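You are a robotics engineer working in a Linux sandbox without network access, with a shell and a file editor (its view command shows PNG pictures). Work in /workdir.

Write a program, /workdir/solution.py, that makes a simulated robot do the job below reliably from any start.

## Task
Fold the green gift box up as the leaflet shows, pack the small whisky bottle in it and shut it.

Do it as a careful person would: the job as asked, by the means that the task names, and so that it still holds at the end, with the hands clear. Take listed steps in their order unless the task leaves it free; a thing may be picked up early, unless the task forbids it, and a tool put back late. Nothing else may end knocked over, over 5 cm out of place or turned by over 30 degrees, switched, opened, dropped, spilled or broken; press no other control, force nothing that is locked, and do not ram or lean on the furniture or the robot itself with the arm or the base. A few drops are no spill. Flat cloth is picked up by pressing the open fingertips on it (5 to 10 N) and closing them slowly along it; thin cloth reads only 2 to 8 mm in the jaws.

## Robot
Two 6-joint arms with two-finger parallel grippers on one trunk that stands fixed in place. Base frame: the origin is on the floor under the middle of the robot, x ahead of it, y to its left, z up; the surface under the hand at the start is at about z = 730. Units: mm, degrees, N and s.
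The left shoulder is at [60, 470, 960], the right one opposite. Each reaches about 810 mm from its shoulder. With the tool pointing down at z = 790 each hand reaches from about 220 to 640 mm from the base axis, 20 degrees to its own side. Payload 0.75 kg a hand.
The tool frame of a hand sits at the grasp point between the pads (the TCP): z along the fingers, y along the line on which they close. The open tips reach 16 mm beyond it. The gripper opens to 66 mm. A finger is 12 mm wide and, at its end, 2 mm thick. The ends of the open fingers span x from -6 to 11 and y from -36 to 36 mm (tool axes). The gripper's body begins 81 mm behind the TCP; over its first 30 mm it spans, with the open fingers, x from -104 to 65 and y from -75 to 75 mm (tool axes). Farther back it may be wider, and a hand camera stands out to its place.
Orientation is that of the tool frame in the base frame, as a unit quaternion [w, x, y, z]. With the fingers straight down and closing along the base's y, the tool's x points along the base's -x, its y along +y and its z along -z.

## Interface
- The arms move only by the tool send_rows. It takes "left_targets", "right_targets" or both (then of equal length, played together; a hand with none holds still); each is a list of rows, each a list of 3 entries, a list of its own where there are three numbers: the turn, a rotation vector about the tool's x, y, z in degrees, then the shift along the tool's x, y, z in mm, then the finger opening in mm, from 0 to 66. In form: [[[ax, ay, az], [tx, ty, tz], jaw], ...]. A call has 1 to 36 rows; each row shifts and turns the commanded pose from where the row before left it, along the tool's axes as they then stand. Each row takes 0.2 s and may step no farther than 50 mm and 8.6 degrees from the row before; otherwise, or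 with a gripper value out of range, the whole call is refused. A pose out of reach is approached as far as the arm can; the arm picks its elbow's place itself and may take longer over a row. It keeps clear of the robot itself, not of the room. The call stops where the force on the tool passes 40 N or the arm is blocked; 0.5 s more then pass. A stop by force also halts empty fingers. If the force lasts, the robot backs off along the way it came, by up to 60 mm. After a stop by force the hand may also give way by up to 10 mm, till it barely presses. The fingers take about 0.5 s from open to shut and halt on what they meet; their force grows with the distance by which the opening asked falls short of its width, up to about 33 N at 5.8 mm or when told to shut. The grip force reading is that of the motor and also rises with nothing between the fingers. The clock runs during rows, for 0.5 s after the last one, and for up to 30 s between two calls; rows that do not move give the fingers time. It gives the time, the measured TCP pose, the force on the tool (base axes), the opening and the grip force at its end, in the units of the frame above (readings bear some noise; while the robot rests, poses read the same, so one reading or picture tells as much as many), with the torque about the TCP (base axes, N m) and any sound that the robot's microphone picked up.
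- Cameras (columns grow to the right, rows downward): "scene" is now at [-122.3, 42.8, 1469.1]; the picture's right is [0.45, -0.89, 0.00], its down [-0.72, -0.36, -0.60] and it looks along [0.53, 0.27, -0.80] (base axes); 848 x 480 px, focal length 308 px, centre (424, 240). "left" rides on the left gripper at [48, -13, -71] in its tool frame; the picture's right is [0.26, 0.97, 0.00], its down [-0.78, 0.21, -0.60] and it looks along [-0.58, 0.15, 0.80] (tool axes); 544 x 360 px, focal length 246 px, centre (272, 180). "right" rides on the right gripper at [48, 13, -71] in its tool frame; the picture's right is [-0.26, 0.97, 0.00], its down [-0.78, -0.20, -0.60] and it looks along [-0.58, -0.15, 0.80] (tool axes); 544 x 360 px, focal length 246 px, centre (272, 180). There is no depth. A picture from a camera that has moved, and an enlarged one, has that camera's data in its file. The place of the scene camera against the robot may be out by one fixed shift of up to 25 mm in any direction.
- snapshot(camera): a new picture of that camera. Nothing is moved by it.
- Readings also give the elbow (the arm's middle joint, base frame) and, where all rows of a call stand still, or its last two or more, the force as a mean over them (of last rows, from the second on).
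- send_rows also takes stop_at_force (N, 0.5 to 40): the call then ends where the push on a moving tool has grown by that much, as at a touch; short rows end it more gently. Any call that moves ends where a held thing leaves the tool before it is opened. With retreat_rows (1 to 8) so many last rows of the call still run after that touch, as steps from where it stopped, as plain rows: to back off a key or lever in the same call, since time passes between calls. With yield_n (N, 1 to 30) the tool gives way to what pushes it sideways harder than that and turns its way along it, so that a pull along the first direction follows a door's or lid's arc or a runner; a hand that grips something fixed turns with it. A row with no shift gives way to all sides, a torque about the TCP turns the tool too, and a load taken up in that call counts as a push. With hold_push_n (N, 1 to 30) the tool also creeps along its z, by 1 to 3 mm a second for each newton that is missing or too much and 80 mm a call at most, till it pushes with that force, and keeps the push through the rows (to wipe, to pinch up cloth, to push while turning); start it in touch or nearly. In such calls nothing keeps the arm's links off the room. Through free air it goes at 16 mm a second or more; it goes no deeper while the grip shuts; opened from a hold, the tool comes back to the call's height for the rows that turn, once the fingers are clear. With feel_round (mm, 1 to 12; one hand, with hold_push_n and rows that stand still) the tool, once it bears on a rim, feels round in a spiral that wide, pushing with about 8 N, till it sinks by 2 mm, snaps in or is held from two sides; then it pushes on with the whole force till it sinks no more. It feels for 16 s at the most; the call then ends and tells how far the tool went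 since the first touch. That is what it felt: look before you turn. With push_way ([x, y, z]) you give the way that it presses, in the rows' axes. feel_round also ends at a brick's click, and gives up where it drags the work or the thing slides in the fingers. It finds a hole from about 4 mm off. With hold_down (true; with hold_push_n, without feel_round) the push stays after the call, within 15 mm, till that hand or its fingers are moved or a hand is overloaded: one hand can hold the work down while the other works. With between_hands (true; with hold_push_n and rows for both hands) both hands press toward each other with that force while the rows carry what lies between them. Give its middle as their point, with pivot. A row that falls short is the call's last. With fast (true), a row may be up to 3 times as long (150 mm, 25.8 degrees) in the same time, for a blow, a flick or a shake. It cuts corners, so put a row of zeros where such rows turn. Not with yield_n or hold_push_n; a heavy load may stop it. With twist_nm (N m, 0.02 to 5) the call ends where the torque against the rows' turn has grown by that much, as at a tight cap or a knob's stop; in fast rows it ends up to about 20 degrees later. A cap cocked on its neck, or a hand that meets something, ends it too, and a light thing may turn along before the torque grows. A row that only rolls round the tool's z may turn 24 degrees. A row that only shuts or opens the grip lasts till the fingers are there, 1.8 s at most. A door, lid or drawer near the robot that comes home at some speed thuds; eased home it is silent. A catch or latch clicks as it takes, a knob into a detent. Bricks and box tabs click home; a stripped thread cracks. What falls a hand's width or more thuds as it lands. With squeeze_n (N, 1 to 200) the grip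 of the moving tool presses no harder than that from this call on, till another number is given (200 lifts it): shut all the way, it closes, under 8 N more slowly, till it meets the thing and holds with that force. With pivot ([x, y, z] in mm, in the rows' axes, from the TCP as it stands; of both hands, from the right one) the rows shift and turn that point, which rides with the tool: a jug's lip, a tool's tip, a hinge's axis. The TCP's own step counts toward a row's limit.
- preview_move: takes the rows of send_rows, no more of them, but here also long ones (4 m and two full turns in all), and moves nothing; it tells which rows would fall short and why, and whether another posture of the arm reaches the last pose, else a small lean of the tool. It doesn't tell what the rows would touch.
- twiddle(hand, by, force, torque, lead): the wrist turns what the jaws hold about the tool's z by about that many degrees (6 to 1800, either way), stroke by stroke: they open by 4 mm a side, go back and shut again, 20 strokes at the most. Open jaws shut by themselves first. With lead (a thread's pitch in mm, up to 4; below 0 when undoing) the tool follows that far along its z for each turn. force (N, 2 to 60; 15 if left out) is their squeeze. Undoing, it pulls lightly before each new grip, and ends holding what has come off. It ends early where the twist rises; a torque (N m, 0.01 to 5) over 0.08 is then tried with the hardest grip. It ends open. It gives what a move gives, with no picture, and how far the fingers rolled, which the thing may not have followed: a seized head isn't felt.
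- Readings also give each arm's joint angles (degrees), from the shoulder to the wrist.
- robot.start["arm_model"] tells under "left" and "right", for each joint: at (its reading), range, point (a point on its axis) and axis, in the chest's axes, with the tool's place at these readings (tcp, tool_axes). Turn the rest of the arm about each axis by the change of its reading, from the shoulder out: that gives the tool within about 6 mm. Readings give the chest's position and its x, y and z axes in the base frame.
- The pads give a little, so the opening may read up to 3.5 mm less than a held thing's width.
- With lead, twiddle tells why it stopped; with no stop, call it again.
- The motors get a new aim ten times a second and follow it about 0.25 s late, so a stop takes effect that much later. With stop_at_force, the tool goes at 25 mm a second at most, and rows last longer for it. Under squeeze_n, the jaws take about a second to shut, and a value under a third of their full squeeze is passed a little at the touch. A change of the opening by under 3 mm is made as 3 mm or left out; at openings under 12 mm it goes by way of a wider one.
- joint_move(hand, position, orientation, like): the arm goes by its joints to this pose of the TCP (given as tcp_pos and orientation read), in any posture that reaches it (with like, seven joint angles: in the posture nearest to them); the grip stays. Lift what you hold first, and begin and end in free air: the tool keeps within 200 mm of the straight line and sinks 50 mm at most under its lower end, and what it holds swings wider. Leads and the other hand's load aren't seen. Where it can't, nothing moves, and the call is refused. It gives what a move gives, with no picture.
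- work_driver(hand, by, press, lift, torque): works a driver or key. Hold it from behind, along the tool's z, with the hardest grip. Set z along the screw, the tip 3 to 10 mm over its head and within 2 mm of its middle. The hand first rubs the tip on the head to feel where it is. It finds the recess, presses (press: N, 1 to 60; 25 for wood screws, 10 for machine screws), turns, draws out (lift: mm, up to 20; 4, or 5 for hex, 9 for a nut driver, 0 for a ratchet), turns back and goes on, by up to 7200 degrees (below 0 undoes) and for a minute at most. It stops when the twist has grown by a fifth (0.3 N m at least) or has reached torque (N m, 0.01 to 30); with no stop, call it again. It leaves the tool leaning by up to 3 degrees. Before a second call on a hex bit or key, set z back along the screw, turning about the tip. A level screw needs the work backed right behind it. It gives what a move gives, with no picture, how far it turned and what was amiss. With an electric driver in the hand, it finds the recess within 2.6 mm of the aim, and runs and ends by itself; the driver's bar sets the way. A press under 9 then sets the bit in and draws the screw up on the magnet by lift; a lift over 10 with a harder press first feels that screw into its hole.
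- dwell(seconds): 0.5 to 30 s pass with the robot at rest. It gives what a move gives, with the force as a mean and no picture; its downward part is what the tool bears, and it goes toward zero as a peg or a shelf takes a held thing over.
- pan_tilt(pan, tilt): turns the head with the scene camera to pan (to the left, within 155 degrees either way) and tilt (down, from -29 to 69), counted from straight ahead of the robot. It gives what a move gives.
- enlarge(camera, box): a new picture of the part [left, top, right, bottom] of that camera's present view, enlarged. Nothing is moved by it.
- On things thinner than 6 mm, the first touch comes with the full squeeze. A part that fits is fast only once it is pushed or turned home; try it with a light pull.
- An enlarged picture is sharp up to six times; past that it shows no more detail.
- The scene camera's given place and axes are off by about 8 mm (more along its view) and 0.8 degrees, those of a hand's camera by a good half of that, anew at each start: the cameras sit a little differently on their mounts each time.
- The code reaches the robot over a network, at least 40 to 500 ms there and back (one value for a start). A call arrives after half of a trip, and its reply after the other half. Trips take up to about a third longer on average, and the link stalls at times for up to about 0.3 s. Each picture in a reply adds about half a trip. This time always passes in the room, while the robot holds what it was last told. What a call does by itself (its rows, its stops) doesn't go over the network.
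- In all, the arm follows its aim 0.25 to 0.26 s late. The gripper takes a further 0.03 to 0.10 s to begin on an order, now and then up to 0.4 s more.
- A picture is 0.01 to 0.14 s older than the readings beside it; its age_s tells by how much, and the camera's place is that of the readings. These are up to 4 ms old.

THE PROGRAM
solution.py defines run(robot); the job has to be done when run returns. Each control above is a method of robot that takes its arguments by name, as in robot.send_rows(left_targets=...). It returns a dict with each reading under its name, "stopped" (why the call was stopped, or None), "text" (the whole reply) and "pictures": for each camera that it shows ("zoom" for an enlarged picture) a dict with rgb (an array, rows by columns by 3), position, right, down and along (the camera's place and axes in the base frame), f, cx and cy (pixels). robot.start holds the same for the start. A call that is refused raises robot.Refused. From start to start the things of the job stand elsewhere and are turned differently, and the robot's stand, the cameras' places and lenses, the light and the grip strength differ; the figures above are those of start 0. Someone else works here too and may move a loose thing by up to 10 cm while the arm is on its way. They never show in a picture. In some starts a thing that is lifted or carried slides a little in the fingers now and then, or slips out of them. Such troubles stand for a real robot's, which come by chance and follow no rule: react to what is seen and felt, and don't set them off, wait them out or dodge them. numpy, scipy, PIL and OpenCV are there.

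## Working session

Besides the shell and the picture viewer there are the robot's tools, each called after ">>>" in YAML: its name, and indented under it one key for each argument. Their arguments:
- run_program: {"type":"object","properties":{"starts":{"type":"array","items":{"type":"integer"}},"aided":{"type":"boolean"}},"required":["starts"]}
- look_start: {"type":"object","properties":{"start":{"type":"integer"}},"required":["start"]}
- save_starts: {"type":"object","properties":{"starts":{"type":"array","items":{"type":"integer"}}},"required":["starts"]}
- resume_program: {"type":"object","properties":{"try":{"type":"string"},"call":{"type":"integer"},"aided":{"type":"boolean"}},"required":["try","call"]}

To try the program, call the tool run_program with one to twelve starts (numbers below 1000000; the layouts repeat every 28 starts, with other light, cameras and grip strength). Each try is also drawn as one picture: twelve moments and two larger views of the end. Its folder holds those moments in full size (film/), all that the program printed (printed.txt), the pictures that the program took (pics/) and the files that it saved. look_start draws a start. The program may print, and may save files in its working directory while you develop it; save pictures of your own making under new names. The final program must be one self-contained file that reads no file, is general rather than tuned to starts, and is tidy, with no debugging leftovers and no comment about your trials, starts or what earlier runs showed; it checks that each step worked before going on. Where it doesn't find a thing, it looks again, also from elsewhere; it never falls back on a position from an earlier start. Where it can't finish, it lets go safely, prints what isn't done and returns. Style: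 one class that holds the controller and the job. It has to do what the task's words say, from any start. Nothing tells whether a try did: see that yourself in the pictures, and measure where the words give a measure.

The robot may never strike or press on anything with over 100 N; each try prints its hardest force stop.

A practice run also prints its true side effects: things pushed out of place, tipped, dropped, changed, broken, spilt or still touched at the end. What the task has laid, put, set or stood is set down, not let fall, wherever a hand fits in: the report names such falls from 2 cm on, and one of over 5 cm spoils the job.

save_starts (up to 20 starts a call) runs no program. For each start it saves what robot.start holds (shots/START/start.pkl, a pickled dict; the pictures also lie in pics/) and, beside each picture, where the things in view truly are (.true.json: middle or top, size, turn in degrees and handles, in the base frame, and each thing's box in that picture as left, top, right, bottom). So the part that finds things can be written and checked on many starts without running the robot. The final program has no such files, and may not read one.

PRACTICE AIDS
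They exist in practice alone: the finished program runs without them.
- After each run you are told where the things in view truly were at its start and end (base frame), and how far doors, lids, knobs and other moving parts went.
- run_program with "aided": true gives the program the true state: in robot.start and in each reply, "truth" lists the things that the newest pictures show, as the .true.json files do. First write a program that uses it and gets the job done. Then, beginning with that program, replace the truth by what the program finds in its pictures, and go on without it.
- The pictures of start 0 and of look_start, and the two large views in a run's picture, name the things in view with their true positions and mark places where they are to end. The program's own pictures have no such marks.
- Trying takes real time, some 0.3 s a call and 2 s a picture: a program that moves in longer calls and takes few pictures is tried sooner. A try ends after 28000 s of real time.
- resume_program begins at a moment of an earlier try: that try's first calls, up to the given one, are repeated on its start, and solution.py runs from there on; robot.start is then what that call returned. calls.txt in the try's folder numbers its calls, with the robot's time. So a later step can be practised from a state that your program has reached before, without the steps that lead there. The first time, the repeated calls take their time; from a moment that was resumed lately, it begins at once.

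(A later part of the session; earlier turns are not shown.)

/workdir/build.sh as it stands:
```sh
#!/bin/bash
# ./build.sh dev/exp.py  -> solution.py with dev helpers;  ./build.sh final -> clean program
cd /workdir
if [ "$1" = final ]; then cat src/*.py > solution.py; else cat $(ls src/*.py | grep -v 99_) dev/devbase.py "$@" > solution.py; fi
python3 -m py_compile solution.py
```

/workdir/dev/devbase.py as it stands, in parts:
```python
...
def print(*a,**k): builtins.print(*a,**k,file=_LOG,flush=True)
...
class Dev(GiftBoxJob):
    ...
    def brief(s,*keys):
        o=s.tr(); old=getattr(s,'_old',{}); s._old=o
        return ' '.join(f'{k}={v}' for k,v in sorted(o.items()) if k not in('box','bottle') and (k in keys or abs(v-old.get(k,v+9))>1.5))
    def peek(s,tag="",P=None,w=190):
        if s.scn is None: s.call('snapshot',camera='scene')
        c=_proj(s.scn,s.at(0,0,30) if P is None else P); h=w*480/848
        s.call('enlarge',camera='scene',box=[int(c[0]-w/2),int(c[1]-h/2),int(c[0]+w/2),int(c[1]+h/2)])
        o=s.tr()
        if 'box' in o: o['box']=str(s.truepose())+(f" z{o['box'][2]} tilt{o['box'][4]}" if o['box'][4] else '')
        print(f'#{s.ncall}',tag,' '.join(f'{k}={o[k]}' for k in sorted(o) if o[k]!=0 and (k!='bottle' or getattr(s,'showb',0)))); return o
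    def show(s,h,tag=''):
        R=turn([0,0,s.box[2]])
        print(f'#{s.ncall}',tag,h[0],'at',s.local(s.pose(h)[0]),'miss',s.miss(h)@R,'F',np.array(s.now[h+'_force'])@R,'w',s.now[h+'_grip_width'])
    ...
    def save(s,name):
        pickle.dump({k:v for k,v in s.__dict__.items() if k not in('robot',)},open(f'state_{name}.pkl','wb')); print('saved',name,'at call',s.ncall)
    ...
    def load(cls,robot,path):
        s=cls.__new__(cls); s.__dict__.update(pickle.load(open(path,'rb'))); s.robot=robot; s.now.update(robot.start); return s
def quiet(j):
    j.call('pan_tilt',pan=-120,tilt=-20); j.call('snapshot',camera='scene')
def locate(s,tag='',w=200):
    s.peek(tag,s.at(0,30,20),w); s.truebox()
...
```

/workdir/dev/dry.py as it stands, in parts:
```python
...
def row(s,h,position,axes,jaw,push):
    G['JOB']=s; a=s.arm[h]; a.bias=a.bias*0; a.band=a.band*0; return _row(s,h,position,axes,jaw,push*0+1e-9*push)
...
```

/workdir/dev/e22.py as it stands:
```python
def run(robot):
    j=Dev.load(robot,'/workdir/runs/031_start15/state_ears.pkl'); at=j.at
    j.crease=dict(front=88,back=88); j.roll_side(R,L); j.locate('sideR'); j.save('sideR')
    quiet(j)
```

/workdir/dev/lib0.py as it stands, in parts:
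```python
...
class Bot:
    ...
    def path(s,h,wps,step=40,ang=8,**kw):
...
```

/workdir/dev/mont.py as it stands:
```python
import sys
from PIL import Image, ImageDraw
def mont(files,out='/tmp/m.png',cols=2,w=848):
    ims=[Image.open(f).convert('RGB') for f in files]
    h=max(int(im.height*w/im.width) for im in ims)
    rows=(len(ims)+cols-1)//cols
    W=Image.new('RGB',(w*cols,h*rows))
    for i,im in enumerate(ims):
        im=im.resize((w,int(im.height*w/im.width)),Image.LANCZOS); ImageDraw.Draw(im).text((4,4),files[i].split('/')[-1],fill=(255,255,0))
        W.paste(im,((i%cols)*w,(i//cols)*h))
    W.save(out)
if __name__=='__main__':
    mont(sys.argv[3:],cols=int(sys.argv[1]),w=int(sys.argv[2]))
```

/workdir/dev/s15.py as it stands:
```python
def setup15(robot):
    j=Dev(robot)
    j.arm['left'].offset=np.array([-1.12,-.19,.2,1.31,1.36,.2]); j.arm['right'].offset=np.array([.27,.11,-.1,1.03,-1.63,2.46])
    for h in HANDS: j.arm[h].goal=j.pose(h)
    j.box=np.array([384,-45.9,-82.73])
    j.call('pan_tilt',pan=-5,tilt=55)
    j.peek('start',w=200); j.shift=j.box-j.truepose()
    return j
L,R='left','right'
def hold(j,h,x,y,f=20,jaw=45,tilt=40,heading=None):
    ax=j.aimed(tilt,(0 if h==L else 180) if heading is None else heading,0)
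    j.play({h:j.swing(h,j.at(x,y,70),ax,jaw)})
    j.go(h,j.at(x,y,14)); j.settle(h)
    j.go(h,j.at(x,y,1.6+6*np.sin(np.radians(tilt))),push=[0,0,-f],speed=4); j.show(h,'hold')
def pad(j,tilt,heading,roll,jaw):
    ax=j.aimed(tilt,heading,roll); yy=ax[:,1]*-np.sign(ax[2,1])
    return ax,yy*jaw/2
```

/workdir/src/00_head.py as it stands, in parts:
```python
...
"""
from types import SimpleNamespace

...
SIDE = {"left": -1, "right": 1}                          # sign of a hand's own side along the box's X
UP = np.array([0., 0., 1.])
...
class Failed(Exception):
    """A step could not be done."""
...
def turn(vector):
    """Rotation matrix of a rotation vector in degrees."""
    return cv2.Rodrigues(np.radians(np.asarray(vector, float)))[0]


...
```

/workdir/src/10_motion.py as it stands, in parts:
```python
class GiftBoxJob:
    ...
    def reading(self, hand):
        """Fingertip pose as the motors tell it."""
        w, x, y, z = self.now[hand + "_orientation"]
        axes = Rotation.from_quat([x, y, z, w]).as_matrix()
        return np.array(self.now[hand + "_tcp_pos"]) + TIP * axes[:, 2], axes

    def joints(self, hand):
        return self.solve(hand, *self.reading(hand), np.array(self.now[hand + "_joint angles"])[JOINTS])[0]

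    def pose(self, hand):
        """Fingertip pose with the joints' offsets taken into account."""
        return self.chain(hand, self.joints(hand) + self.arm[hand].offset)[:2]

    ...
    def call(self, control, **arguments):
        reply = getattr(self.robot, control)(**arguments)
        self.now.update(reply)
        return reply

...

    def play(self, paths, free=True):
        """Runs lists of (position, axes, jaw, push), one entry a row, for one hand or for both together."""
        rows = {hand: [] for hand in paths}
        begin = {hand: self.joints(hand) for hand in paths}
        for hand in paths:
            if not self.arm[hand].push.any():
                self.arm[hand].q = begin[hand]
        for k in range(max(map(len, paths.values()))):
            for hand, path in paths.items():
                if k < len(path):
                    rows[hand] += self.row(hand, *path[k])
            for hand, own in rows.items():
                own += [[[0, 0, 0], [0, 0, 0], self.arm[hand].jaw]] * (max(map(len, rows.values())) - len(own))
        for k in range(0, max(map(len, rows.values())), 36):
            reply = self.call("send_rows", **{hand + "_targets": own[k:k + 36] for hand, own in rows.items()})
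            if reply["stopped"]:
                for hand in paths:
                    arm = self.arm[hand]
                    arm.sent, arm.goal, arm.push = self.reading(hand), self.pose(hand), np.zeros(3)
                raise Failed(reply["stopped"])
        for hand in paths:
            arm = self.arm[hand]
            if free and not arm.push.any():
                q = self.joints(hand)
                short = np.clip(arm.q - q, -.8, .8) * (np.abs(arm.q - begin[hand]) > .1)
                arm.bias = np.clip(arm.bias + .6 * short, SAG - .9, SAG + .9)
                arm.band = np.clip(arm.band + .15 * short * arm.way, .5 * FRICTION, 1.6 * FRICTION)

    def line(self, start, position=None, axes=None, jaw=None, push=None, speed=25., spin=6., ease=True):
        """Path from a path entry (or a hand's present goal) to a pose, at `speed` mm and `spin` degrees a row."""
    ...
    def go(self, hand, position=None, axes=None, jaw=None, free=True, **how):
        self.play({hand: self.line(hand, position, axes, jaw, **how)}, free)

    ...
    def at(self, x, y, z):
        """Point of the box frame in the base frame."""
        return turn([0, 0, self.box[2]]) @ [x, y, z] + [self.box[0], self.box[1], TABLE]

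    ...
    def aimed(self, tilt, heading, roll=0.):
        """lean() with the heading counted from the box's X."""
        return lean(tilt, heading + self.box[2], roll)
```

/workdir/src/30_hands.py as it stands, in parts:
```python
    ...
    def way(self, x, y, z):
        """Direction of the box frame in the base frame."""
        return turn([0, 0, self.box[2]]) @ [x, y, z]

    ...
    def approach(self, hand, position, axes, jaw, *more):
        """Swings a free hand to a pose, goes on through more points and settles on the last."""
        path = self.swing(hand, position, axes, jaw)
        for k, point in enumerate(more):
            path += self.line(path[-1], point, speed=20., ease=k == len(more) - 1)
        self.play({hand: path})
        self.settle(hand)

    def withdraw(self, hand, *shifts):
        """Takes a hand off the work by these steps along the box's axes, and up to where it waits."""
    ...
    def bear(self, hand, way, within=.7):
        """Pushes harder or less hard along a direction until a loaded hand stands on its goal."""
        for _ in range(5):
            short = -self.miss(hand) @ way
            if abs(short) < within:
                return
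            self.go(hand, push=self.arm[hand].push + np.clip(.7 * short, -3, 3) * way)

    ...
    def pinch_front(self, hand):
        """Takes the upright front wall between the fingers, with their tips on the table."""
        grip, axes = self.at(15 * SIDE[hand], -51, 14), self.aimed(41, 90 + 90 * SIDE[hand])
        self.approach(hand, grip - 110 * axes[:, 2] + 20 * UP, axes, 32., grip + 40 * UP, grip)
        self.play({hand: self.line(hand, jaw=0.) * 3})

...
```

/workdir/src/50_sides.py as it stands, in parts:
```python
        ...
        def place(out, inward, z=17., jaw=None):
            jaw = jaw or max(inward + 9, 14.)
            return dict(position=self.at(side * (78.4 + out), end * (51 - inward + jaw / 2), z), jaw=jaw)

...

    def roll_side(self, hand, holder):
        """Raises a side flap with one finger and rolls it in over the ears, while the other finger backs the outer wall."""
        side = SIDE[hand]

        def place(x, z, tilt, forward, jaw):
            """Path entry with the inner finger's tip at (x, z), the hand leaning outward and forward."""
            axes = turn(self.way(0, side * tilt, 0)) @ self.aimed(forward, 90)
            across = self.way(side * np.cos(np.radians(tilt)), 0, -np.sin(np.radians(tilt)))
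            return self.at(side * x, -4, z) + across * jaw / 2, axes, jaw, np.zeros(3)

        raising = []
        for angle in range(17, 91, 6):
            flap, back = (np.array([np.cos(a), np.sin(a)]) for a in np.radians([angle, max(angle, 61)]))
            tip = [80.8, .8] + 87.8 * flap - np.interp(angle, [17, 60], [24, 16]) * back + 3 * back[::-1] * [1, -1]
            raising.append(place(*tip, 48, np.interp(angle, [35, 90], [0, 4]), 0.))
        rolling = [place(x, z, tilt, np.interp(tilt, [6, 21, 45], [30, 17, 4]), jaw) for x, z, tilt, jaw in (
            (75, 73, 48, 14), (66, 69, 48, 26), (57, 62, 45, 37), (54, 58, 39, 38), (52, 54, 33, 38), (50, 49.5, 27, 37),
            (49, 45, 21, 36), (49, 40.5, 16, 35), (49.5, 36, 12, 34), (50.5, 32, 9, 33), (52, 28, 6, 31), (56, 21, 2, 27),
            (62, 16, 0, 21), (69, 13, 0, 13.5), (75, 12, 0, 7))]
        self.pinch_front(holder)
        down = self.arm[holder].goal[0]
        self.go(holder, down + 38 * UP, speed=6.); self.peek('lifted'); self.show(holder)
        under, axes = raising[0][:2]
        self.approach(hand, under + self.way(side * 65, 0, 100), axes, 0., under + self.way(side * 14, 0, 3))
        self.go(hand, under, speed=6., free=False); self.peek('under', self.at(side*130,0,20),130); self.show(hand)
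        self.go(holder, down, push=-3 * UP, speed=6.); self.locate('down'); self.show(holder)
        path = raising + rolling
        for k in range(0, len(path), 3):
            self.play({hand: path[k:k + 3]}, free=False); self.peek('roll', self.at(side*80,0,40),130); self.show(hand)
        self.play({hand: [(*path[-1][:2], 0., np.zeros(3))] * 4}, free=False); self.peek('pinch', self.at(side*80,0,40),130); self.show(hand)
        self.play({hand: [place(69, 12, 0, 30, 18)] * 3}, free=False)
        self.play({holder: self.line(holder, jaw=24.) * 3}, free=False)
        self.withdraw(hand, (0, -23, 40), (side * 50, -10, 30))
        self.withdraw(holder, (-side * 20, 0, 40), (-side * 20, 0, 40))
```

View /tmp/m.png

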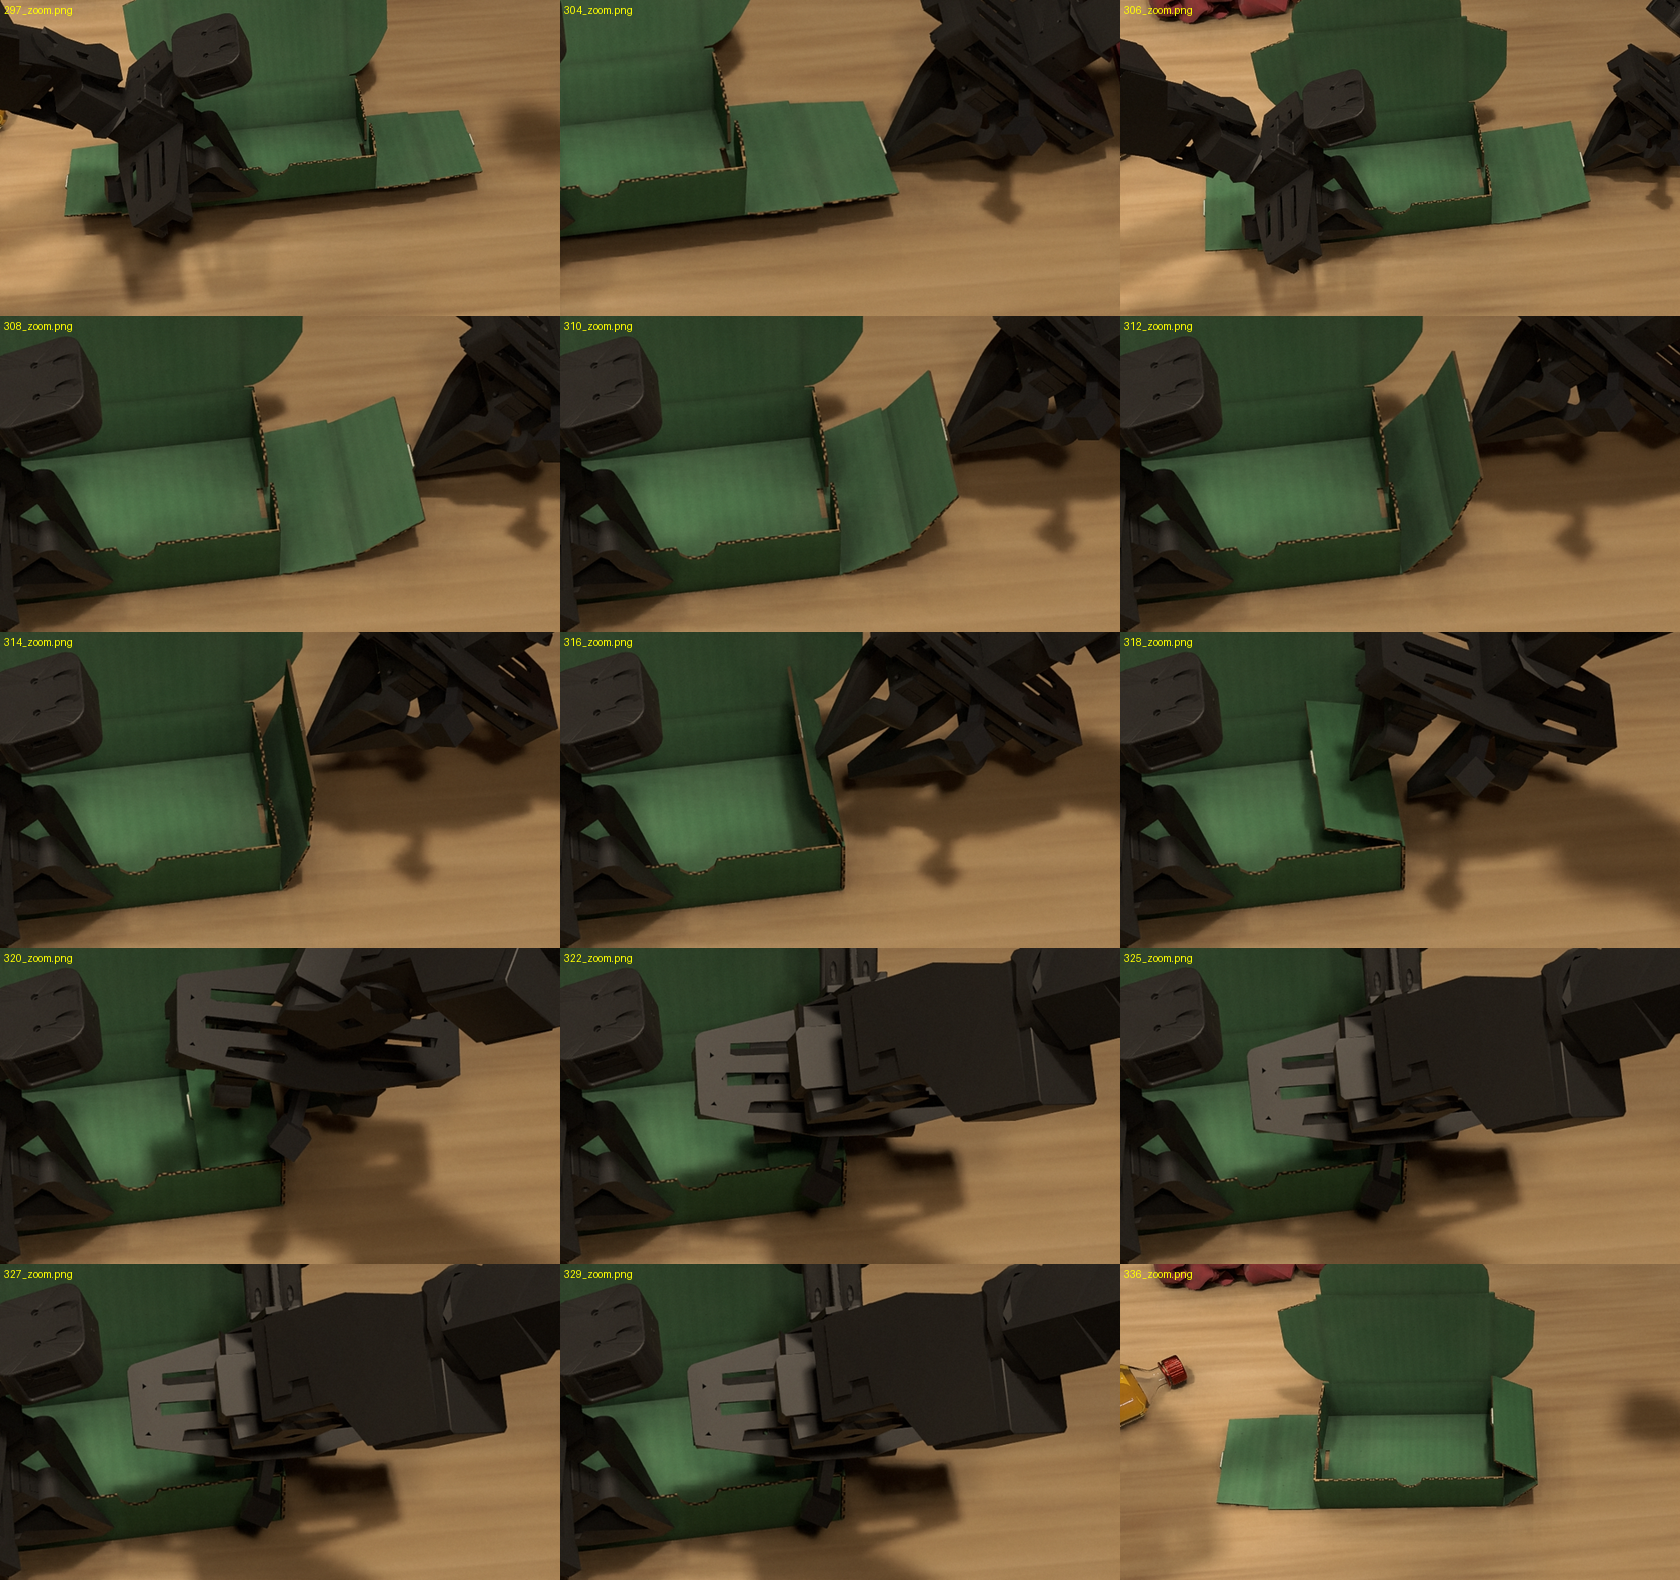

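```bash
cd /workdir && python3 - <<'EOF'
s=open('src/50_sides.py').read()
s=s.replace("""(52, 28, 6, 31), (56, 21, 2, 27),
            (62, 16, 0, 21), (69, 13, 0, 13.5), (75, 12, 0, 7))]""","""(51, 28, 6, 33), (52, 23, 3, 32),
            (54, 18, 0, 31), (56, 13, 0, 29), (58, 10, 0, 27), (59, 9, 0, 26))]""")
a=s.index("        for k in range(0, len(path), 3):"); b=s.index("        self.play({hand: [place(69, 12")
s=s[:a]+'''        self.play({hand: path[:-9]}, free=False); self.show(hand,self.brief())
        for k in range(len(path)-9, len(path), 3):
            self.play({hand: path[k:k + 3]}, free=False); self.show(hand,self.brief())
        self.bear(hand, -UP); self.show(hand,self.brief()); self.save('prepinch')
        for x,jaw in (62,21),(65,17),(68,14),(71,11),(74,8),(78,0):
            self.play({hand: [place(x, 9, 0, 30, jaw)] * 2}, free=False); self.show(hand,self.brief()+str(self.now[hand+'_gripper_force']))
        self.peek('pinch', self.at(side*80,0,40),130)
'''+s[b:]
s=s.replace("place(69, 12, 0, 30, 18)","place(69, 9, 0, 30, 18)")
open('src/50_sides.py','w').write(s)
EOF
./build.sh dev/s15.py dev/e22.py && python3 dev/dry.py runs/031_start15/state_ears.pkl; python3 - <<'EOF'
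import json,glob
for t in json.load(open(glob.glob('/workdir/shots/15/pics/*scene.true.json')[0]))['things']:
    if 'right inner' in t['name'] or 'right wall top' in t['name'] or 'right outer' in t['name'] or t['name'].endswith('lid'): print(t)
EOF
```

```text
call 5 {'tees right': 0}
call 6 {'tees right': 3}
dry ok: calls 29 time 46
{'name': 'green gift box right outer wall', 'centre': [394.0, -152.0, 731.0], 'moves': 'turns', 'axis': [-0.99, -0.11, 0.0], 'pivot': [392.0, -131.0, 731.0], 'now': -0.0, 'shut_open': [90.0, 0.0], 'box': [504, 196, 526, 232]}
{'name': 'green gift box right wall top', 'centre': [397.0, -175.0, 731.0], 'moves': 'turns', 'axis': [-0.99, -0.11, 0.0], 'pivot': [396.0, -172.0, 731.0], 'now': 0.0, 'shut_open': [90.0, 0.0], 'box': [521, 198, 528, 231]}
{'name': 'green gift box right inner wall', 'centre': [399.0, -197.0, 731.0], 'handles': [[401.0, -210.0, 731.0]], 'moves': 'turns', 'axis': [-0.99, -0.11, 0.0], 'pivot': [397.0, -177.0, 731.0], 'now': 0.0, 'shut_open': [90.0, 0.0], 'box': [523, 198, 545, 231]}
```

>>> resume_program:
  try: "031_start15"
  call: 239
  aided: true

```text
start 15: the program ran to its end; ended at 504 s after 40 calls; force stops 0; side effects: none; picture: runs/033_start15/film.png
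truly, at the start (base frame, mm): green gift box middle [382.0, -50.0, 731.0], turned -83.0 degrees; small whisky bottle middle [469.0, 257.0, 796.0], turned 32.0 degrees; green gift box inside top [386.0, -50.0, 732.0], turned -83.0 degrees; green gift box front wall middle [311.0, -58.0, 731.0], turned to 0.0 degrees (shut 90.0, open 0.0); green gift box right front ear middle [324.0, -158.0, 731.0], turned to -0.0 degrees (shut 90.0, open 0.0); green gift box right outer wall middle [394.0, -152.0, 731.0], turned to -0.0 degrees (shut 90.0, open 0.0); green gift box right wall top middle [397.0, -175.0, 731.0], turned to 0.0 degrees (shut 90.0, open 0.0); green gift box left inner wall middle [366.0, 97.0, 731.0], turned to 0.0 degrees (shut 90.0, open 0.0); green gift box right inner wall middle [399.0, -197.0, 731.0], turned to 0.0 degrees (shut 90.0, open 0.0); green gift box back wall middle [454.0, -42.0, 731.0], turned to -0.0 degrees (shut 90.0, open 0.0); green gift box left wall top middle [368.0, 74.0, 731.0], turned to 0.0 degrees (shut 90.0, open 0.0); green gift box left front ear middle [301.0, 41.0, 731.0], turned to -0.0 degrees (shut 90.0, open 0.0); green gift box right back ear middle [464.0, -142.0, 731.0], turned to 0.0 degrees (shut 90.0, open 0.0); green gift box left outer wall middle [371.0, 51.0, 731.0], turned to -0.0 degrees (shut 90.0, open 0.0); end post middle [496.0, 405.0, 753.0], turned 90.0 degrees; green gift box left back ear middle [441.0, 57.0, 731.0], turned to 0.0 degrees (shut 90.0, open 0.0)
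truly, at the end (base frame, mm): green gift box middle [422.0, -1.0, 731.0], turned -87.0 degrees; small whisky bottle middle [499.0, 257.0, 744.0], turned 28.0 degrees; green gift box inside top [426.0, -1.0, 732.0], turned -87.0 degrees; green gift box left lid wing middle [471.0, 89.0, 825.0], turned to 0.2 degrees (shut 90.0, open 0.0); green gift box right lid wing middle [480.0, -85.0, 826.0], turned to 7.1 degrees (shut 90.0, open 0.0); green gift box left inner wall middle [413.0, 147.0, 731.0], turned to 0.0 degrees (shut 90.0, open 0.0); green gift box left wall top middle [414.0, 124.0, 731.0], turned to -0.0 degrees (shut 90.0, open 0.0); green gift box right wall top middle [427.0, -80.0, 773.0], turned to 88.5 degrees (shut 90.0, open 0.0); green gift box left front ear middle [388.0, 77.0, 751.0], turned to 86.8 degrees (shut 90.0, open 0.0); green gift box left outer wall middle [416.0, 101.0, 731.0], turned to 0.1 degrees (shut 90.0, open 0.0); green gift box right front ear middle [397.0, -81.0, 751.0], turned to 89.4 degrees (shut 90.0, open 0.0); green gift box left back ear middle [447.0, 80.0, 751.0], turned to 86.9 degrees (shut 90.0, open 0.0); green gift box right outer wall middle [427.0, -82.0, 752.0], turned to 89.3 degrees (shut 90.0, open 0.0); green gift box tuck flap middle [479.0, 2.0, 890.0], turned to 0.0 degrees (shut 90.0, open 0.0); green gift box right inner wall middle [427.0, -77.0, 753.0], turned to 90.4 degrees (shut 90.0, open 0.0); green gift box right back ear middle [457.0, -78.0, 751.0], turned to 89.4 degrees (shut 90.0, open 0.0)
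truly, parts that move: green gift box front wall turns from 90 (shut) to 0 (open) degrees: 0 at the start, 0 to 90.5 on the way, 89.7 at the end; green gift box right front ear turns from 90 (shut) to 0 (open) degrees: -0 at the start, -0 to 90.1 on the way, 89.4 at the end; green gift box right outer wall turns from 90 (shut) to 0 (open) degrees: -0 at the start, -0.2 to 90.6 on the way, 89.3 at the end; green gift box right wall top turns from 90 (shut) to 0 (open) degrees: 0 at the start, -1 to 103.3 on the way, 88.5 at the end; green gift box left inner wall turns from 90 (shut) to 0 (open) degrees: 0 at the start, 0 to 0 on the way, 0 at the end; green gift box right inner wall turns from 90 (shut) to 0 (open) degrees: 0 at the start, -0.9 to 94.3 on the way, 90.4 at the end; green gift box back wall turns from 90 (shut) to 0 (open) degrees: -0 at the start, -0 to 88 on the way, 88 at the end; green gift box left wall top turns from 90 (shut) to 0 (open) degrees: 0 at the start, 0 to 0 on the way, -0 at the end
```

```bash
cd /workdir && ./ll 220 | sed 's/ ebL=8.//; s/ efL=8.//; s/ wL=0.2//; s/ wR=7.1//; s/ [iot]L=-\?0.[0-9]//g' | tail -20
```

```text
#254 under B=86 F=74 box=[416.1 1.4 -86.1] z748.0 tilt17 ebR=88 efR=87 iR=-0.9 lid=-0.3 oR=-0.2 tR=-1.0
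#254 r at [161.2 0.2 5.3] miss [5.4 4.2 1.3] F [ 5.2 -4. 3.3] w 0.0
#256 down B=86 F=90 box=[418.7 -0.3 -87.5] ebR=88 efR=87 iR=4.9 lid=-0.3 oR=2.8 tR=5.1
#256 l at [-14.6 -51.6 13.6] miss [-3.3 2.1 -0.4] F [-10.4 -6.1 9.1] w 0.6
#257 B=86 F=90 ebR=90 efR=90 iR=12 oR=91 tR=73 r at [72.5 -3. 42.9] miss [2.7 4.1 4.3] F [ 5.6 -4.7 2.7] w 36.5
#258 tR=102 r at [72.1 -1.6 34.9] miss [1.3 5.5 5.5] F [ 4.5 -3.5 4. ] w 33.6
#259 iR=38 r at [73.6 -0.6 24.6] miss [0.1 6.6 6.6] F [ 5. -3.8 4.1] w 30.7
#260 iR=50 r at [73.2 -0.5 15.3] miss [-2.8 6.6 6.3] F [-2.4 -0.3 3.3] w 25.0
#263 iR=55 r at [75.2 -3.9 9.5] miss [-0.8 3.3 0.5] F [-1.8 1.1 4.9] w 25.3
saved prepinch at call 263
#264 iR=60 tR=1003.1 r at [73.8 -0.1 10.6] miss [1.3 3.9 1.6] F [ 6.1 -5.9 2.2] w 19.5
#265 iR=84 tR=810.4 r at [74.9 2.4 10.6] miss [1.4 6.4 1.6] F [-3.2 2. -3. ] w 17.0
#266 iR=912.0 r at [76.1 3. 10.9] miss [1.1 7. 1.9] F [-4.7 3.6 -2.5] w 12.5
#267 iR=94 tR=850.0 r at [77.5 3.3 10.7] miss [1. 7.3 1.7] F [-5.2 3.7 -4.2] w 11.5
#268 iR=92 tR=870.1 r at [78.6 2.9 10.9] miss [0.6 6.9 1.9] F [-5.8 4.2 -4. ] w 8.0
 !! heard: click
#269 tR=8933.1 r at [79.1 2.8 10.9] miss [1.1 6.8 1.9] F [-2.9 2.3 -0.8] w 5.4
#270 pinch B=86 F=90 box=[421.9 -1.1 -86.4] ebR=90 efR=90 iR=92 lid=-0.3 oR=90 tR=89
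#277 sideR box=[422. -1.1 -86.4] efR=89 iR=90 oR=89 tR=88
saved sideR at call 277
```

```bash
cd /workdir
python3 - <<'EOF'
s=open('src/50_sides.py').read()
a=s.index("    def roll_side")
s=s[:a]+'''    def roll_side(self, hand, holder):
        """Raises a side flap with one finger and rolls it in over the ears, while the other finger backs the outer wall."""
        side = SIDE[hand]

        def place(x, z, tilt=0., jaw=0., push=0.):
            """Path entry with the inner finger's tip at (x, z); as it comes upright, the hand leans away from the lid."""
            axes = turn(self.way(0, side * tilt, 0)) @ self.aimed(np.interp(tilt, [6, 21, 45], [30, 17, 3]), 90)
            across = self.way(side * np.cos(np.radians(tilt)), 0, -np.sin(np.radians(tilt)))
            return self.at(side * x, -5, z) + across * jaw / 2, axes, jaw, push * UP

        def raising(angle):
            flap, back = (np.array([np.cos(a), np.sin(a)]) for a in np.radians([angle, max(angle, 61)]))
            return place(*[80.8, .8] + 87.8 * flap - np.interp(angle, [17, 60], [24, 16]) * back + back[::-1] * [3, -3], 48)

        self.pinch_front(holder)
        down = self.arm[holder].goal[0]
        self.go(holder, down + 44 * UP, speed=6.); self.peek('lifted'); self.show(holder)
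        under, axes = raising(17)[:2]
        self.approach(hand, under + self.way(side * 65, 0, 100), axes, 0., under + self.way(side * 16, 0, 3))
        self.go(hand, under, speed=6., free=False); self.peek('under', self.at(side*130,0,20),130); self.show(hand)
        self.go(holder, down, push=-3 * UP, speed=6.); self.locate('down'); self.show(holder)
        self.play({hand: [raising(angle) for angle in range(17, 91, 6)] + [place(*entry) for entry in (
            (75, 73, 48, 14), (66, 69, 48, 26), (57, 62, 45, 37), (54, 58, 39, 38), (52, 54, 33, 38), (50, 49.5, 27, 37),
            (49, 45, 21, 36, -1), (49, 40.5, 16, 35, -2), (49.5, 36, 12, 34, -2), (50.5, 32, 9, 33, -3),
            (51, 28, 6, 33, -3), (52, 23, 3, 32, -3), (54, 18, 0, 31, -3), (56, 13, 0, 29, -3), (58, 10, 0, 27, -3),
            (59, 9, 0, 26, -3))]}); self.show(hand,self.brief())
        self.bear(hand, -UP, within=2.); self.show(hand,self.brief())
        self.play({hand: [place(x, 9, 0, jaw, 1) for x, jaw in ((62, 21), (65, 17), (68, 14), (71, 11), (74, 8), (78, 0))
                          for _ in range(2)]})
        self.peek('pinch', self.at(side*80,0,40),130); self.show(hand)
        self.play({hand: [place(69, 9, 0, 18)] * 3, holder: self.line(holder, jaw=24.) * 3}, free=False)
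        self.withdraw(hand, (0, -23, 40), (side * 50, -10, 30))
        self.withdraw(holder, (-side * 20, 0, 40), (-side * 20, 0, 40))
'''
open('src/50_sides.py','w').write(s)
EOF
cat > dev/e23.py <<'EOF'
def run(robot):
    j=Dev.load(robot,'/workdir/runs/033_start15/state_sideR.pkl'); at=j.at
    j.roll_side(L,R); j.locate('sideL'); j.save('sides')
    j.call('snapshot',camera='scene'); j.call('enlarge',camera='scene',box=[480,20,700,144])
    quiet(j)
EOF
./build.sh dev/s15.py dev/e23.py && python3 dev/dry.py runs/033_start15/state_sideR.pkl
```

```text
call 14 {'hands': 7}
dry ok: calls 22 time 41
```

>>> resume_program:
  try: "033_start15"
  call: 277
  aided: true

```text
start 15: the program crashed; ended at 539 s after 19 calls; force stops 0; side effects: gift box front is still touched; gift box left inner is still touched; picture: runs/034_start15/film.png
truly, at the start (base frame, mm): green gift box middle [382.0, -50.0, 731.0], turned -83.0 degrees; small whisky bottle middle [469.0, 257.0, 796.0], turned 32.0 degrees; green gift box inside top [386.0, -50.0, 732.0], turned -83.0 degrees; green gift box front wall middle [311.0, -58.0, 731.0], turned to 0.0 degrees (shut 90.0, open 0.0); green gift box right front ear middle [324.0, -158.0, 731.0], turned to -0.0 degrees (shut 90.0, open 0.0); green gift box right outer wall middle [394.0, -152.0, 731.0], turned to -0.0 degrees (shut 90.0, open 0.0); green gift box right wall top middle [397.0, -175.0, 731.0], turned to 0.0 degrees (shut 90.0, open 0.0); green gift box left inner wall middle [366.0, 97.0, 731.0], turned to 0.0 degrees (shut 90.0, open 0.0); green gift box right inner wall middle [399.0, -197.0, 731.0], turned to 0.0 degrees (shut 90.0, open 0.0); green gift box back wall middle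 [454.0, -42.0, 731.0], turned to -0.0 degrees (shut 90.0, open 0.0); green gift box left wall top middle [368.0, 74.0, 731.0], turned to 0.0 degrees (shut 90.0, open 0.0); green gift box left front ear middle [301.0, 41.0, 731.0], turned to -0.0 degrees (shut 90.0, open 0.0); green gift box right back ear middle [464.0, -142.0, 731.0], turned to 0.0 degrees (shut 90.0, open 0.0); green gift box left outer wall middle [371.0, 51.0, 731.0], turned to -0.0 degrees (shut 90.0, open 0.0); end post middle [496.0, 405.0, 753.0], turned 90.0 degrees; green gift box left back ear middle [441.0, 57.0, 731.0], turned to 0.0 degrees (shut 90.0, open 0.0)
truly, at the end (base frame, mm): green gift box middle [425.0, -3.0, 731.0], turned -86.0 degrees; small whisky bottle middle [499.0, 257.0, 744.0], turned 28.0 degrees; green gift box inside top [429.0, -2.0, 732.0], turned -86.0 degrees; green gift box left inner wall middle [420.0, 71.0, 754.0], turned to 90.7 degrees (shut 90.0, open 0.0); green gift box left outer wall middle [419.0, 78.0, 752.0], turned to 88.9 degrees (shut 90.0, open 0.0); green gift box left front ear middle [390.0, 74.0, 751.0], turned to 89.4 degrees (shut 90.0, open 0.0); green gift box left wall top middle [419.0, 76.0, 773.0], turned to 80.3 degrees (shut 90.0, open 0.0); green gift box front wall middle [374.0, -6.0, 752.0], turned to 89.5 degrees (shut 90.0, open 0.0); green gift box left back ear middle [449.0, 78.0, 751.0], turned to 89.4 degrees (shut 90.0, open 0.0); green gift box right front ear middle [400.0, -83.0, 751.0], turned to 89.4 degrees (shut 90.0, open 0.0); green gift box right inner wall middle [430.0, -78.0, 753.0], turned to 90.4 degrees (shut 90.0, open 0.0); green gift box right wall top middle [430.0, -81.0, 773.0], turned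 to 88.6 degrees (shut 90.0, open 0.0); green gift box right outer wall middle [430.0, -83.0, 752.0], turned to 89.3 degrees (shut 90.0, open 0.0); green gift box right back ear middle [460.0, -79.0, 751.0], turned to 89.4 degrees (shut 90.0, open 0.0); green gift box back wall middle [476.0, 1.0, 752.0], turned to 88.3 degrees (shut 90.0, open 0.0); green gift box left lid wing middle [472.0, 88.0, 826.0], turned to 0.2 degrees (shut 90.0, open 0.0)
truly, parts that move: green gift box front wall turns from 90 (shut) to 0 (open) degrees: 0 at the start, 0 to 90.5 on the way, 89.5 at the end; green gift box right front ear turns from 90 (shut) to 0 (open) degrees: -0 at the start, -0 to 90.1 on the way, 89.4 at the end; green gift box right outer wall turns from 90 (shut) to 0 (open) degrees: -0 at the start, -0.2 to 90.6 on the way, 89.3 at the end; green gift box right wall top turns from 90 (shut) to 0 (open) degrees: 0 at the start, -1 to 103.3 on the way, 88.6 at the end; green gift box left inner wall turns from 90 (shut) to 0 (open) degrees: 0 at the start, 0 to 90.7 on the way, 90.7 at the end; green gift box right inner wall turns from 90 (shut) to 0 (open) degrees: 0 at the start, -0.9 to 94.3 on the way, 90.4 at the end; green gift box back wall turns from 90 (shut) to 0 (open) degrees: -0 at the start, -0 to 88.3 on the way, 88.3 at the end; green gift box left wall top turns from 90 (shut) to 0 (open) degrees: 0 at the start, 0 to 101.6 on the way, 80.3 at the end
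Traceback (most recent call last):
  File "solution.py", line 608, in run
    j.roll_side(L,R); j.locate('sideL'); j.save('sides')
    ~~~~~~~~~~~^^^^^
  File "solution.py", line 520, in roll_side
    self.play({hand: [place(x, 9, 0, jaw, 1) for x, jaw in ((62, 21), (65, 17), (68, 14), (71, 11), (74, 8), (78, 0))
    ~~~~~~~~~^^^^^^^^^^^^^^^^^^^^^^^^^^^^^^^^^^^^^^^^^^^^^^^^^^^^^^^^^^^^^^^^^^^^^^^^^^^^^^^^^^^^^^^^^^^^^^^^^^^^^^^^
  File "solution.py", line 227, in play
    raise Failed(reply["stopped"])
<run_path>.Failed: stopped in row 6 (left hand): the held thing left the tool; the commanded pose is now the measured one
```

```bash
cd /workdir && ./ll 220 | sed 's/ ebL=8.//; s/ efL=8.//; s/ wL=0.2//; s/ wR=7.1//; s/ [iot]L=-\?0.[0-9]//g' | tail -20;  rm -f /tmp/m.png; python3 dev/mont.py 2 800 $(ls $(ls -d runs/* | tail -1)/pics/*zoom.png | tail -2)
```

```text
#285 lifted B=88 F=90 box=[419.4 -3.6 -86.1] z766.0 tilt1 ebR=89 efR=89 iR=90 lid=-0.3 oR=89 tR=89
#285 r at [ 16.8 -54.4 50.8] miss [ 1.8 -3.4 -7.2] F [-4. 5.1 -4.5] w 0.6
#291 under B=88 F=90 box=[419.4 -3.6 -86.1] z766.0 tilt1 ebR=89 efR=89 iR=90 lid=-0.3 oR=89 tR=89
#291 l at [-156.9 -6. 4.4] miss [-1.2 -1. 0.4] F [-2.3 -3.6 3.9] w 0.0
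#293 down B=88 F=90 box=[422. -3.6 -85.9] ebR=89 efR=89 iL=4.8 iR=90 lid=-0.3 oL=8.7 oR=89 tL=5.3 tR=89
#293 r at [ 13.9 -52.1 14.6] miss [ 1.8 -1.2 0.6] F [ 6.9 -6.8 11.1] w 0.6
#294 B=88 ebL=90 efL=90 iL=55 iR=90 oL=90 tL=102 l at [-73.2 -5.3 6.3] miss [-1.2 -0.3 -2.7] F [ 2.3 -1. 2.4] w 25.9
#295 l at [-72.9 -3.6 7.2] miss [-0.9 1.4 -1.8] F [1.4 0.1 1.8] w 25.9
```

View /tmp/m.png

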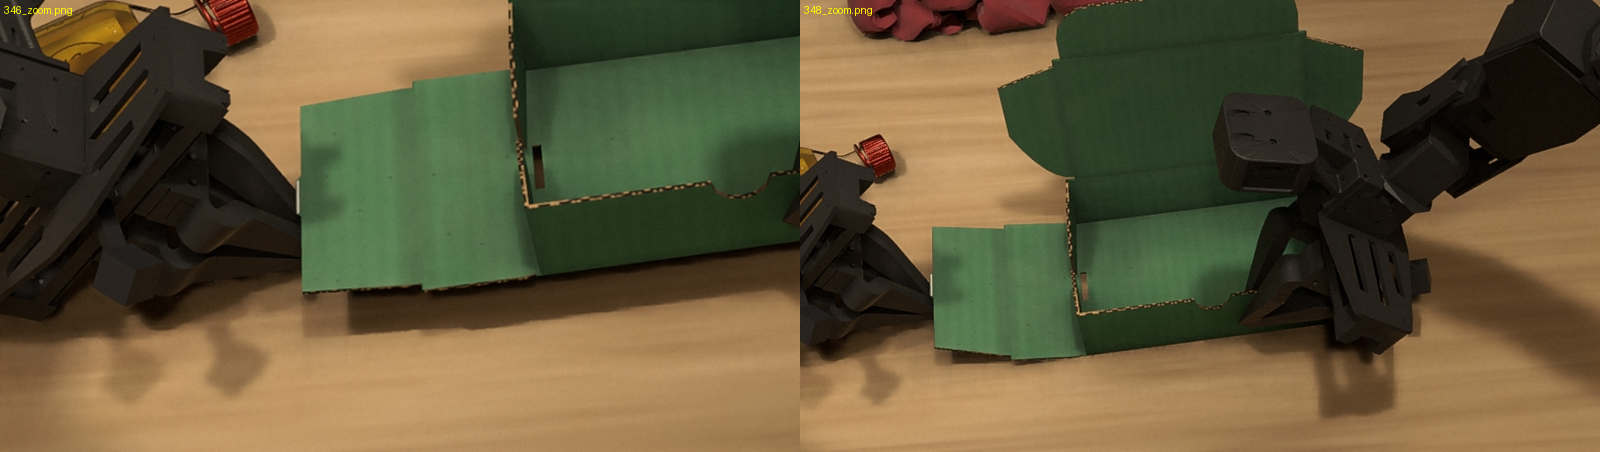

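```bash
cd /workdir && python3 - <<'EOF'
s=open('src/10_motion.py').read()
a=s.index("    def play("); b=s.index("        for hand in paths:\n            arm = self.arm[hand]\n            if free")
s=s[:a]+'''    def play(self, paths, free=True, carrying=False):
        """Runs lists of (position, axes, jaw, push), one entry a row, for one hand or for both together."""
        rows, entries = {hand: [] for hand in paths}, []
        begin = {hand: self.joints(hand) for hand in paths}
        for hand in paths:
            if not self.arm[hand].push.any():
                self.arm[hand].q = begin[hand]
        for k in range(max(map(len, paths.values()))):
            for hand, path in paths.items():
                if k < len(path):
                    rows[hand] += self.row(hand, *path[k])
            entries += [k] * (max(map(len, rows.values())) - len(entries))
            for hand, own in rows.items():
                own += [[[0, 0, 0], [0, 0, 0], self.arm[hand].jaw]] * (len(entries) - len(own))
        for k in range(0, len(entries), 36):
            stopped = self.call("send_rows", **{hand + "_targets": own[k:k + 36] for hand, own in rows.items()})["stopped"]
            if stopped:
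                for hand in paths:
                    arm = self.arm[hand]
                    arm.sent, arm.goal, arm.push = self.reading(hand), self.pose(hand), np.zeros(3)
                number = re.search(r"row (\\d+)", stopped)
                if carrying or not number or "left the tool" not in stopped:
                    raise Failed(stopped)
                rest = entries[min(k + int(number[1]), len(entries) - 1)]      # card has snapped out of a pinch: go on
                return self.play({hand: path[rest:] or path[-1:] for hand, path in paths.items()}, False)
'''+s[b:]
open('src/10_motion.py','w').write(s)
s=open('src/00_head.py').read()
s=s.replace("from types import SimpleNamespace","import re\nfrom types import SimpleNamespace")
open('src/00_head.py','w').write(s)
EOF
./build.sh dev/s15.py dev/e23.py && python3 dev/dry.py runs/033_start15/state_sideR.pkl
```

```text
call 14 {'hands': 7}
dry ok: calls 22 time 41
```

>>> resume_program:
  try: "033_start15"
  call: 277
  aided: true

```text
start 15: the program crashed; ended at 550 s after 24 calls; force stops 1, the hardest at 40 N; side effects: gift box front is still touched; gift box right roll is still touched; gift box right inner is still touched; gift box left side is still touched; gift box left inner is still touched; picture: runs/035_start15/film.png
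truly, at the start (base frame, mm): green gift box middle [382.0, -50.0, 731.0], turned -83.0 degrees; small whisky bottle middle [469.0, 257.0, 796.0], turned 32.0 degrees; green gift box inside top [386.0, -50.0, 732.0], turned -83.0 degrees; green gift box front wall middle [311.0, -58.0, 731.0], turned to 0.0 degrees (shut 90.0, open 0.0); green gift box right front ear middle [324.0, -158.0, 731.0], turned to -0.0 degrees (shut 90.0, open 0.0); green gift box right outer wall middle [394.0, -152.0, 731.0], turned to -0.0 degrees (shut 90.0, open 0.0); green gift box right wall top middle [397.0, -175.0, 731.0], turned to 0.0 degrees (shut 90.0, open 0.0); green gift box left inner wall middle [366.0, 97.0, 731.0], turned to 0.0 degrees (shut 90.0, open 0.0); green gift box right inner wall middle [399.0, -197.0, 731.0], turned to 0.0 degrees (shut 90.0, open 0.0); green gift box back wall middle [454.0, -42.0, 731.0], turned to -0.0 degrees (shut 90.0, open 0.0); green gift box left wall top middle [368.0, 74.0, 731.0], turned to 0.0 degrees (shut 90.0, open 0.0); green gift box left front ear middle [301.0, 41.0, 731.0], turned to -0.0 degrees (shut 90.0, open 0.0); green gift box right back ear middle [464.0, -142.0, 731.0], turned to 0.0 degrees (shut 90.0, open 0.0); green gift box left outer wall middle [371.0, 51.0, 731.0], turned to -0.0 degrees (shut 90.0, open 0.0); end post middle [496.0, 405.0, 753.0], turned 90.0 degrees; green gift box left back ear middle [441.0, 57.0, 731.0], turned to 0.0 degrees (shut 90.0, open 0.0)
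truly, at the end (base frame, mm): green gift box middle [367.0, 94.0, 793.0], turned -95.0 degrees; small whisky bottle middle [499.0, 257.0, 744.0], turned 28.0 degrees; green gift box inside top [371.0, 94.0, 794.0], turned -95.0 degrees; green gift box left wall top middle [379.0, 149.0, 864.0], turned to 74.3 degrees (shut 90.0, open 0.0); green gift box left front ear middle [346.0, 157.0, 848.0], turned to 89.3 degrees (shut 90.0, open 0.0); green gift box left outer wall middle [376.0, 159.0, 846.0], turned to 88.1 degrees (shut 90.0, open 0.0); green gift box left inner wall middle [376.0, 148.0, 844.0], turned to 86.4 degrees (shut 90.0, open 0.0); green gift box right inner wall middle [365.0, 16.0, 781.0], turned to 87.2 degrees (shut 90.0, open 0.0); green gift box right outer wall middle [364.0, 12.0, 779.0], turned to 89.3 degrees (shut 90.0, open 0.0); green gift box left back ear middle [405.0, 157.0, 839.0], turned to 89.3 degrees (shut 90.0, open 0.0); green gift box right wall top middle [368.0, 5.0, 799.0], turned to 91.8 degrees (shut 90.0, open 0.0); green gift box front wall middle [320.0, 86.0, 821.0], turned to 89.4 degrees (shut 90.0, open 0.0); green gift box left lid wing middle [441.0, 134.0, 905.0], turned to 0.2 degrees (shut 90.0, open 0.0); green gift box back wall middle [421.0, 85.0, 803.0], turned to 88.3 degrees (shut 90.0, open 0.0); green gift box right lid wing middle [427.0, -25.0, 833.0], turned to 7.1 degrees (shut 90.0, open 0.0); green gift box lid middle [434.0, 56.0, 866.0], turned to -0.3 degrees (shut 90.0, open 0.0)
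truly, parts that move: green gift box front wall turns from 90 (shut) to 0 (open) degrees: 0 at the start, 0 to 89.8 on the way, 89.4 at the end; green gift box right front ear turns from 90 (shut) to 0 (open) degrees: -0 at the start, -0 to -0 on the way, -0 at the end; green gift box right outer wall turns from 90 (shut) to 0 (open) degrees: -0 at the start, -0 to 89.3 on the way, 89.3 at the end; green gift box right wall top turns from 90 (shut) to 0 (open) degrees: 0 at the start, 0 to 91.8 on the way, 91.8 at the end; green gift box left inner wall turns from 90 (shut) to 0 (open) degrees: 0 at the start, 0 to 106.5 on the way, 86.4 at the end; green gift box right inner wall turns from 90 (shut) to 0 (open) degrees: 0 at the start, 0 to 90.4 on the way, 87.2 at the end; green gift box back wall turns from 90 (shut) to 0 (open) degrees: -0 at the start, -0 to 88.3 on the way, 88.3 at the end; green gift box left wall top turns from 90 (shut) to 0 (open) degrees: 0 at the start, 0 to 100.5 on the way, 74.3 at the end
Traceback (most recent call last):
  File "solution.py", line 614, in run
    j.roll_side(L,R); j.locate('sideL'); j.save('sides')
    ~~~~~~~~~~~^^^^^
  File "solution.py", line 530, in roll_side
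    self.withdraw(hand, (0, -23, 40), (side * 50, -10, 30))
    ~~~~~~~~~~~~~^^^^^^^^^^^^^^^^^^^^^^^^^^^^^^^^^^^^^^^^^^
  File "solution.py", line 343, in withdraw
    self.play({hand: self.swing(hand, np.array([370., 250. * side, TABLE + 210]), lean(20, -70 * side))})
    ~~~~~~~~~^^^^^^^^^^^^^^^^^^^^^^^^^^^^^^^^^^^^^^^^^^^^^^^^^^^^^^^^^^^^^^^^^^^^^^^^^^^^^^^^^^^^^^^^^^^^
  File "solution.py", line 231, in play
    raise Failed(stopped)
<run_path>.Failed: stopped in row 9 (left hand): the force on the tool passed its limit at 40 N (the readings are from after the stop); the commanded pose is now the measured one
```

```bash
cd /workdir && ./ll 220 | sed 's/ ebL=8.//; s/ efL=8.//; s/ wL=0.2//; s/ wR=7.1//; s/ [iot]L=-\?0.[0-9]//g' | tail -6;  rm -f /tmp/m.png; python3 dev/mont.py 2 848 $(ls $(ls -d runs/* | tail -1)/pics/*zoom.png | tail -2)
```

```text
#291 down B=88 F=90 box=[421.1 -3.9 -85.7] iL=4.6 iR=90 lid=-0.4 oL=9.4 oR=89 tL=5.2 tR=89
#291 r at [ 14.6 -52. 14. ] miss [ 2.9 -1.9 0. ] F [ 5. -4.3 9.1] w 0.6
#292 B=88 iL=61 iR=90 oL=89 tL=100 l at [-76. -4.9 5.7] miss [-4. 0.1 -3.3] F [-0.9 -3.2 6.8] w 26.2
#295 l at [-75.7 -2.3 7.1] miss [-3.7 2.7 -1.9] F [-1.9 -1.6 0.6] w 26.2
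#298 pinch B=88 F=89 box=[421.2 -1.7 -85.3] ebL=90 efL=90 iL=106 iR=90 lid=-0.4 oL=90 oR=89 tL=74 tR=89
#298 l at [-80.9 -4.1 7.6] miss [-2.9 0.9 -1.4] F [5.7 2.2 0.2] w 5.1
```

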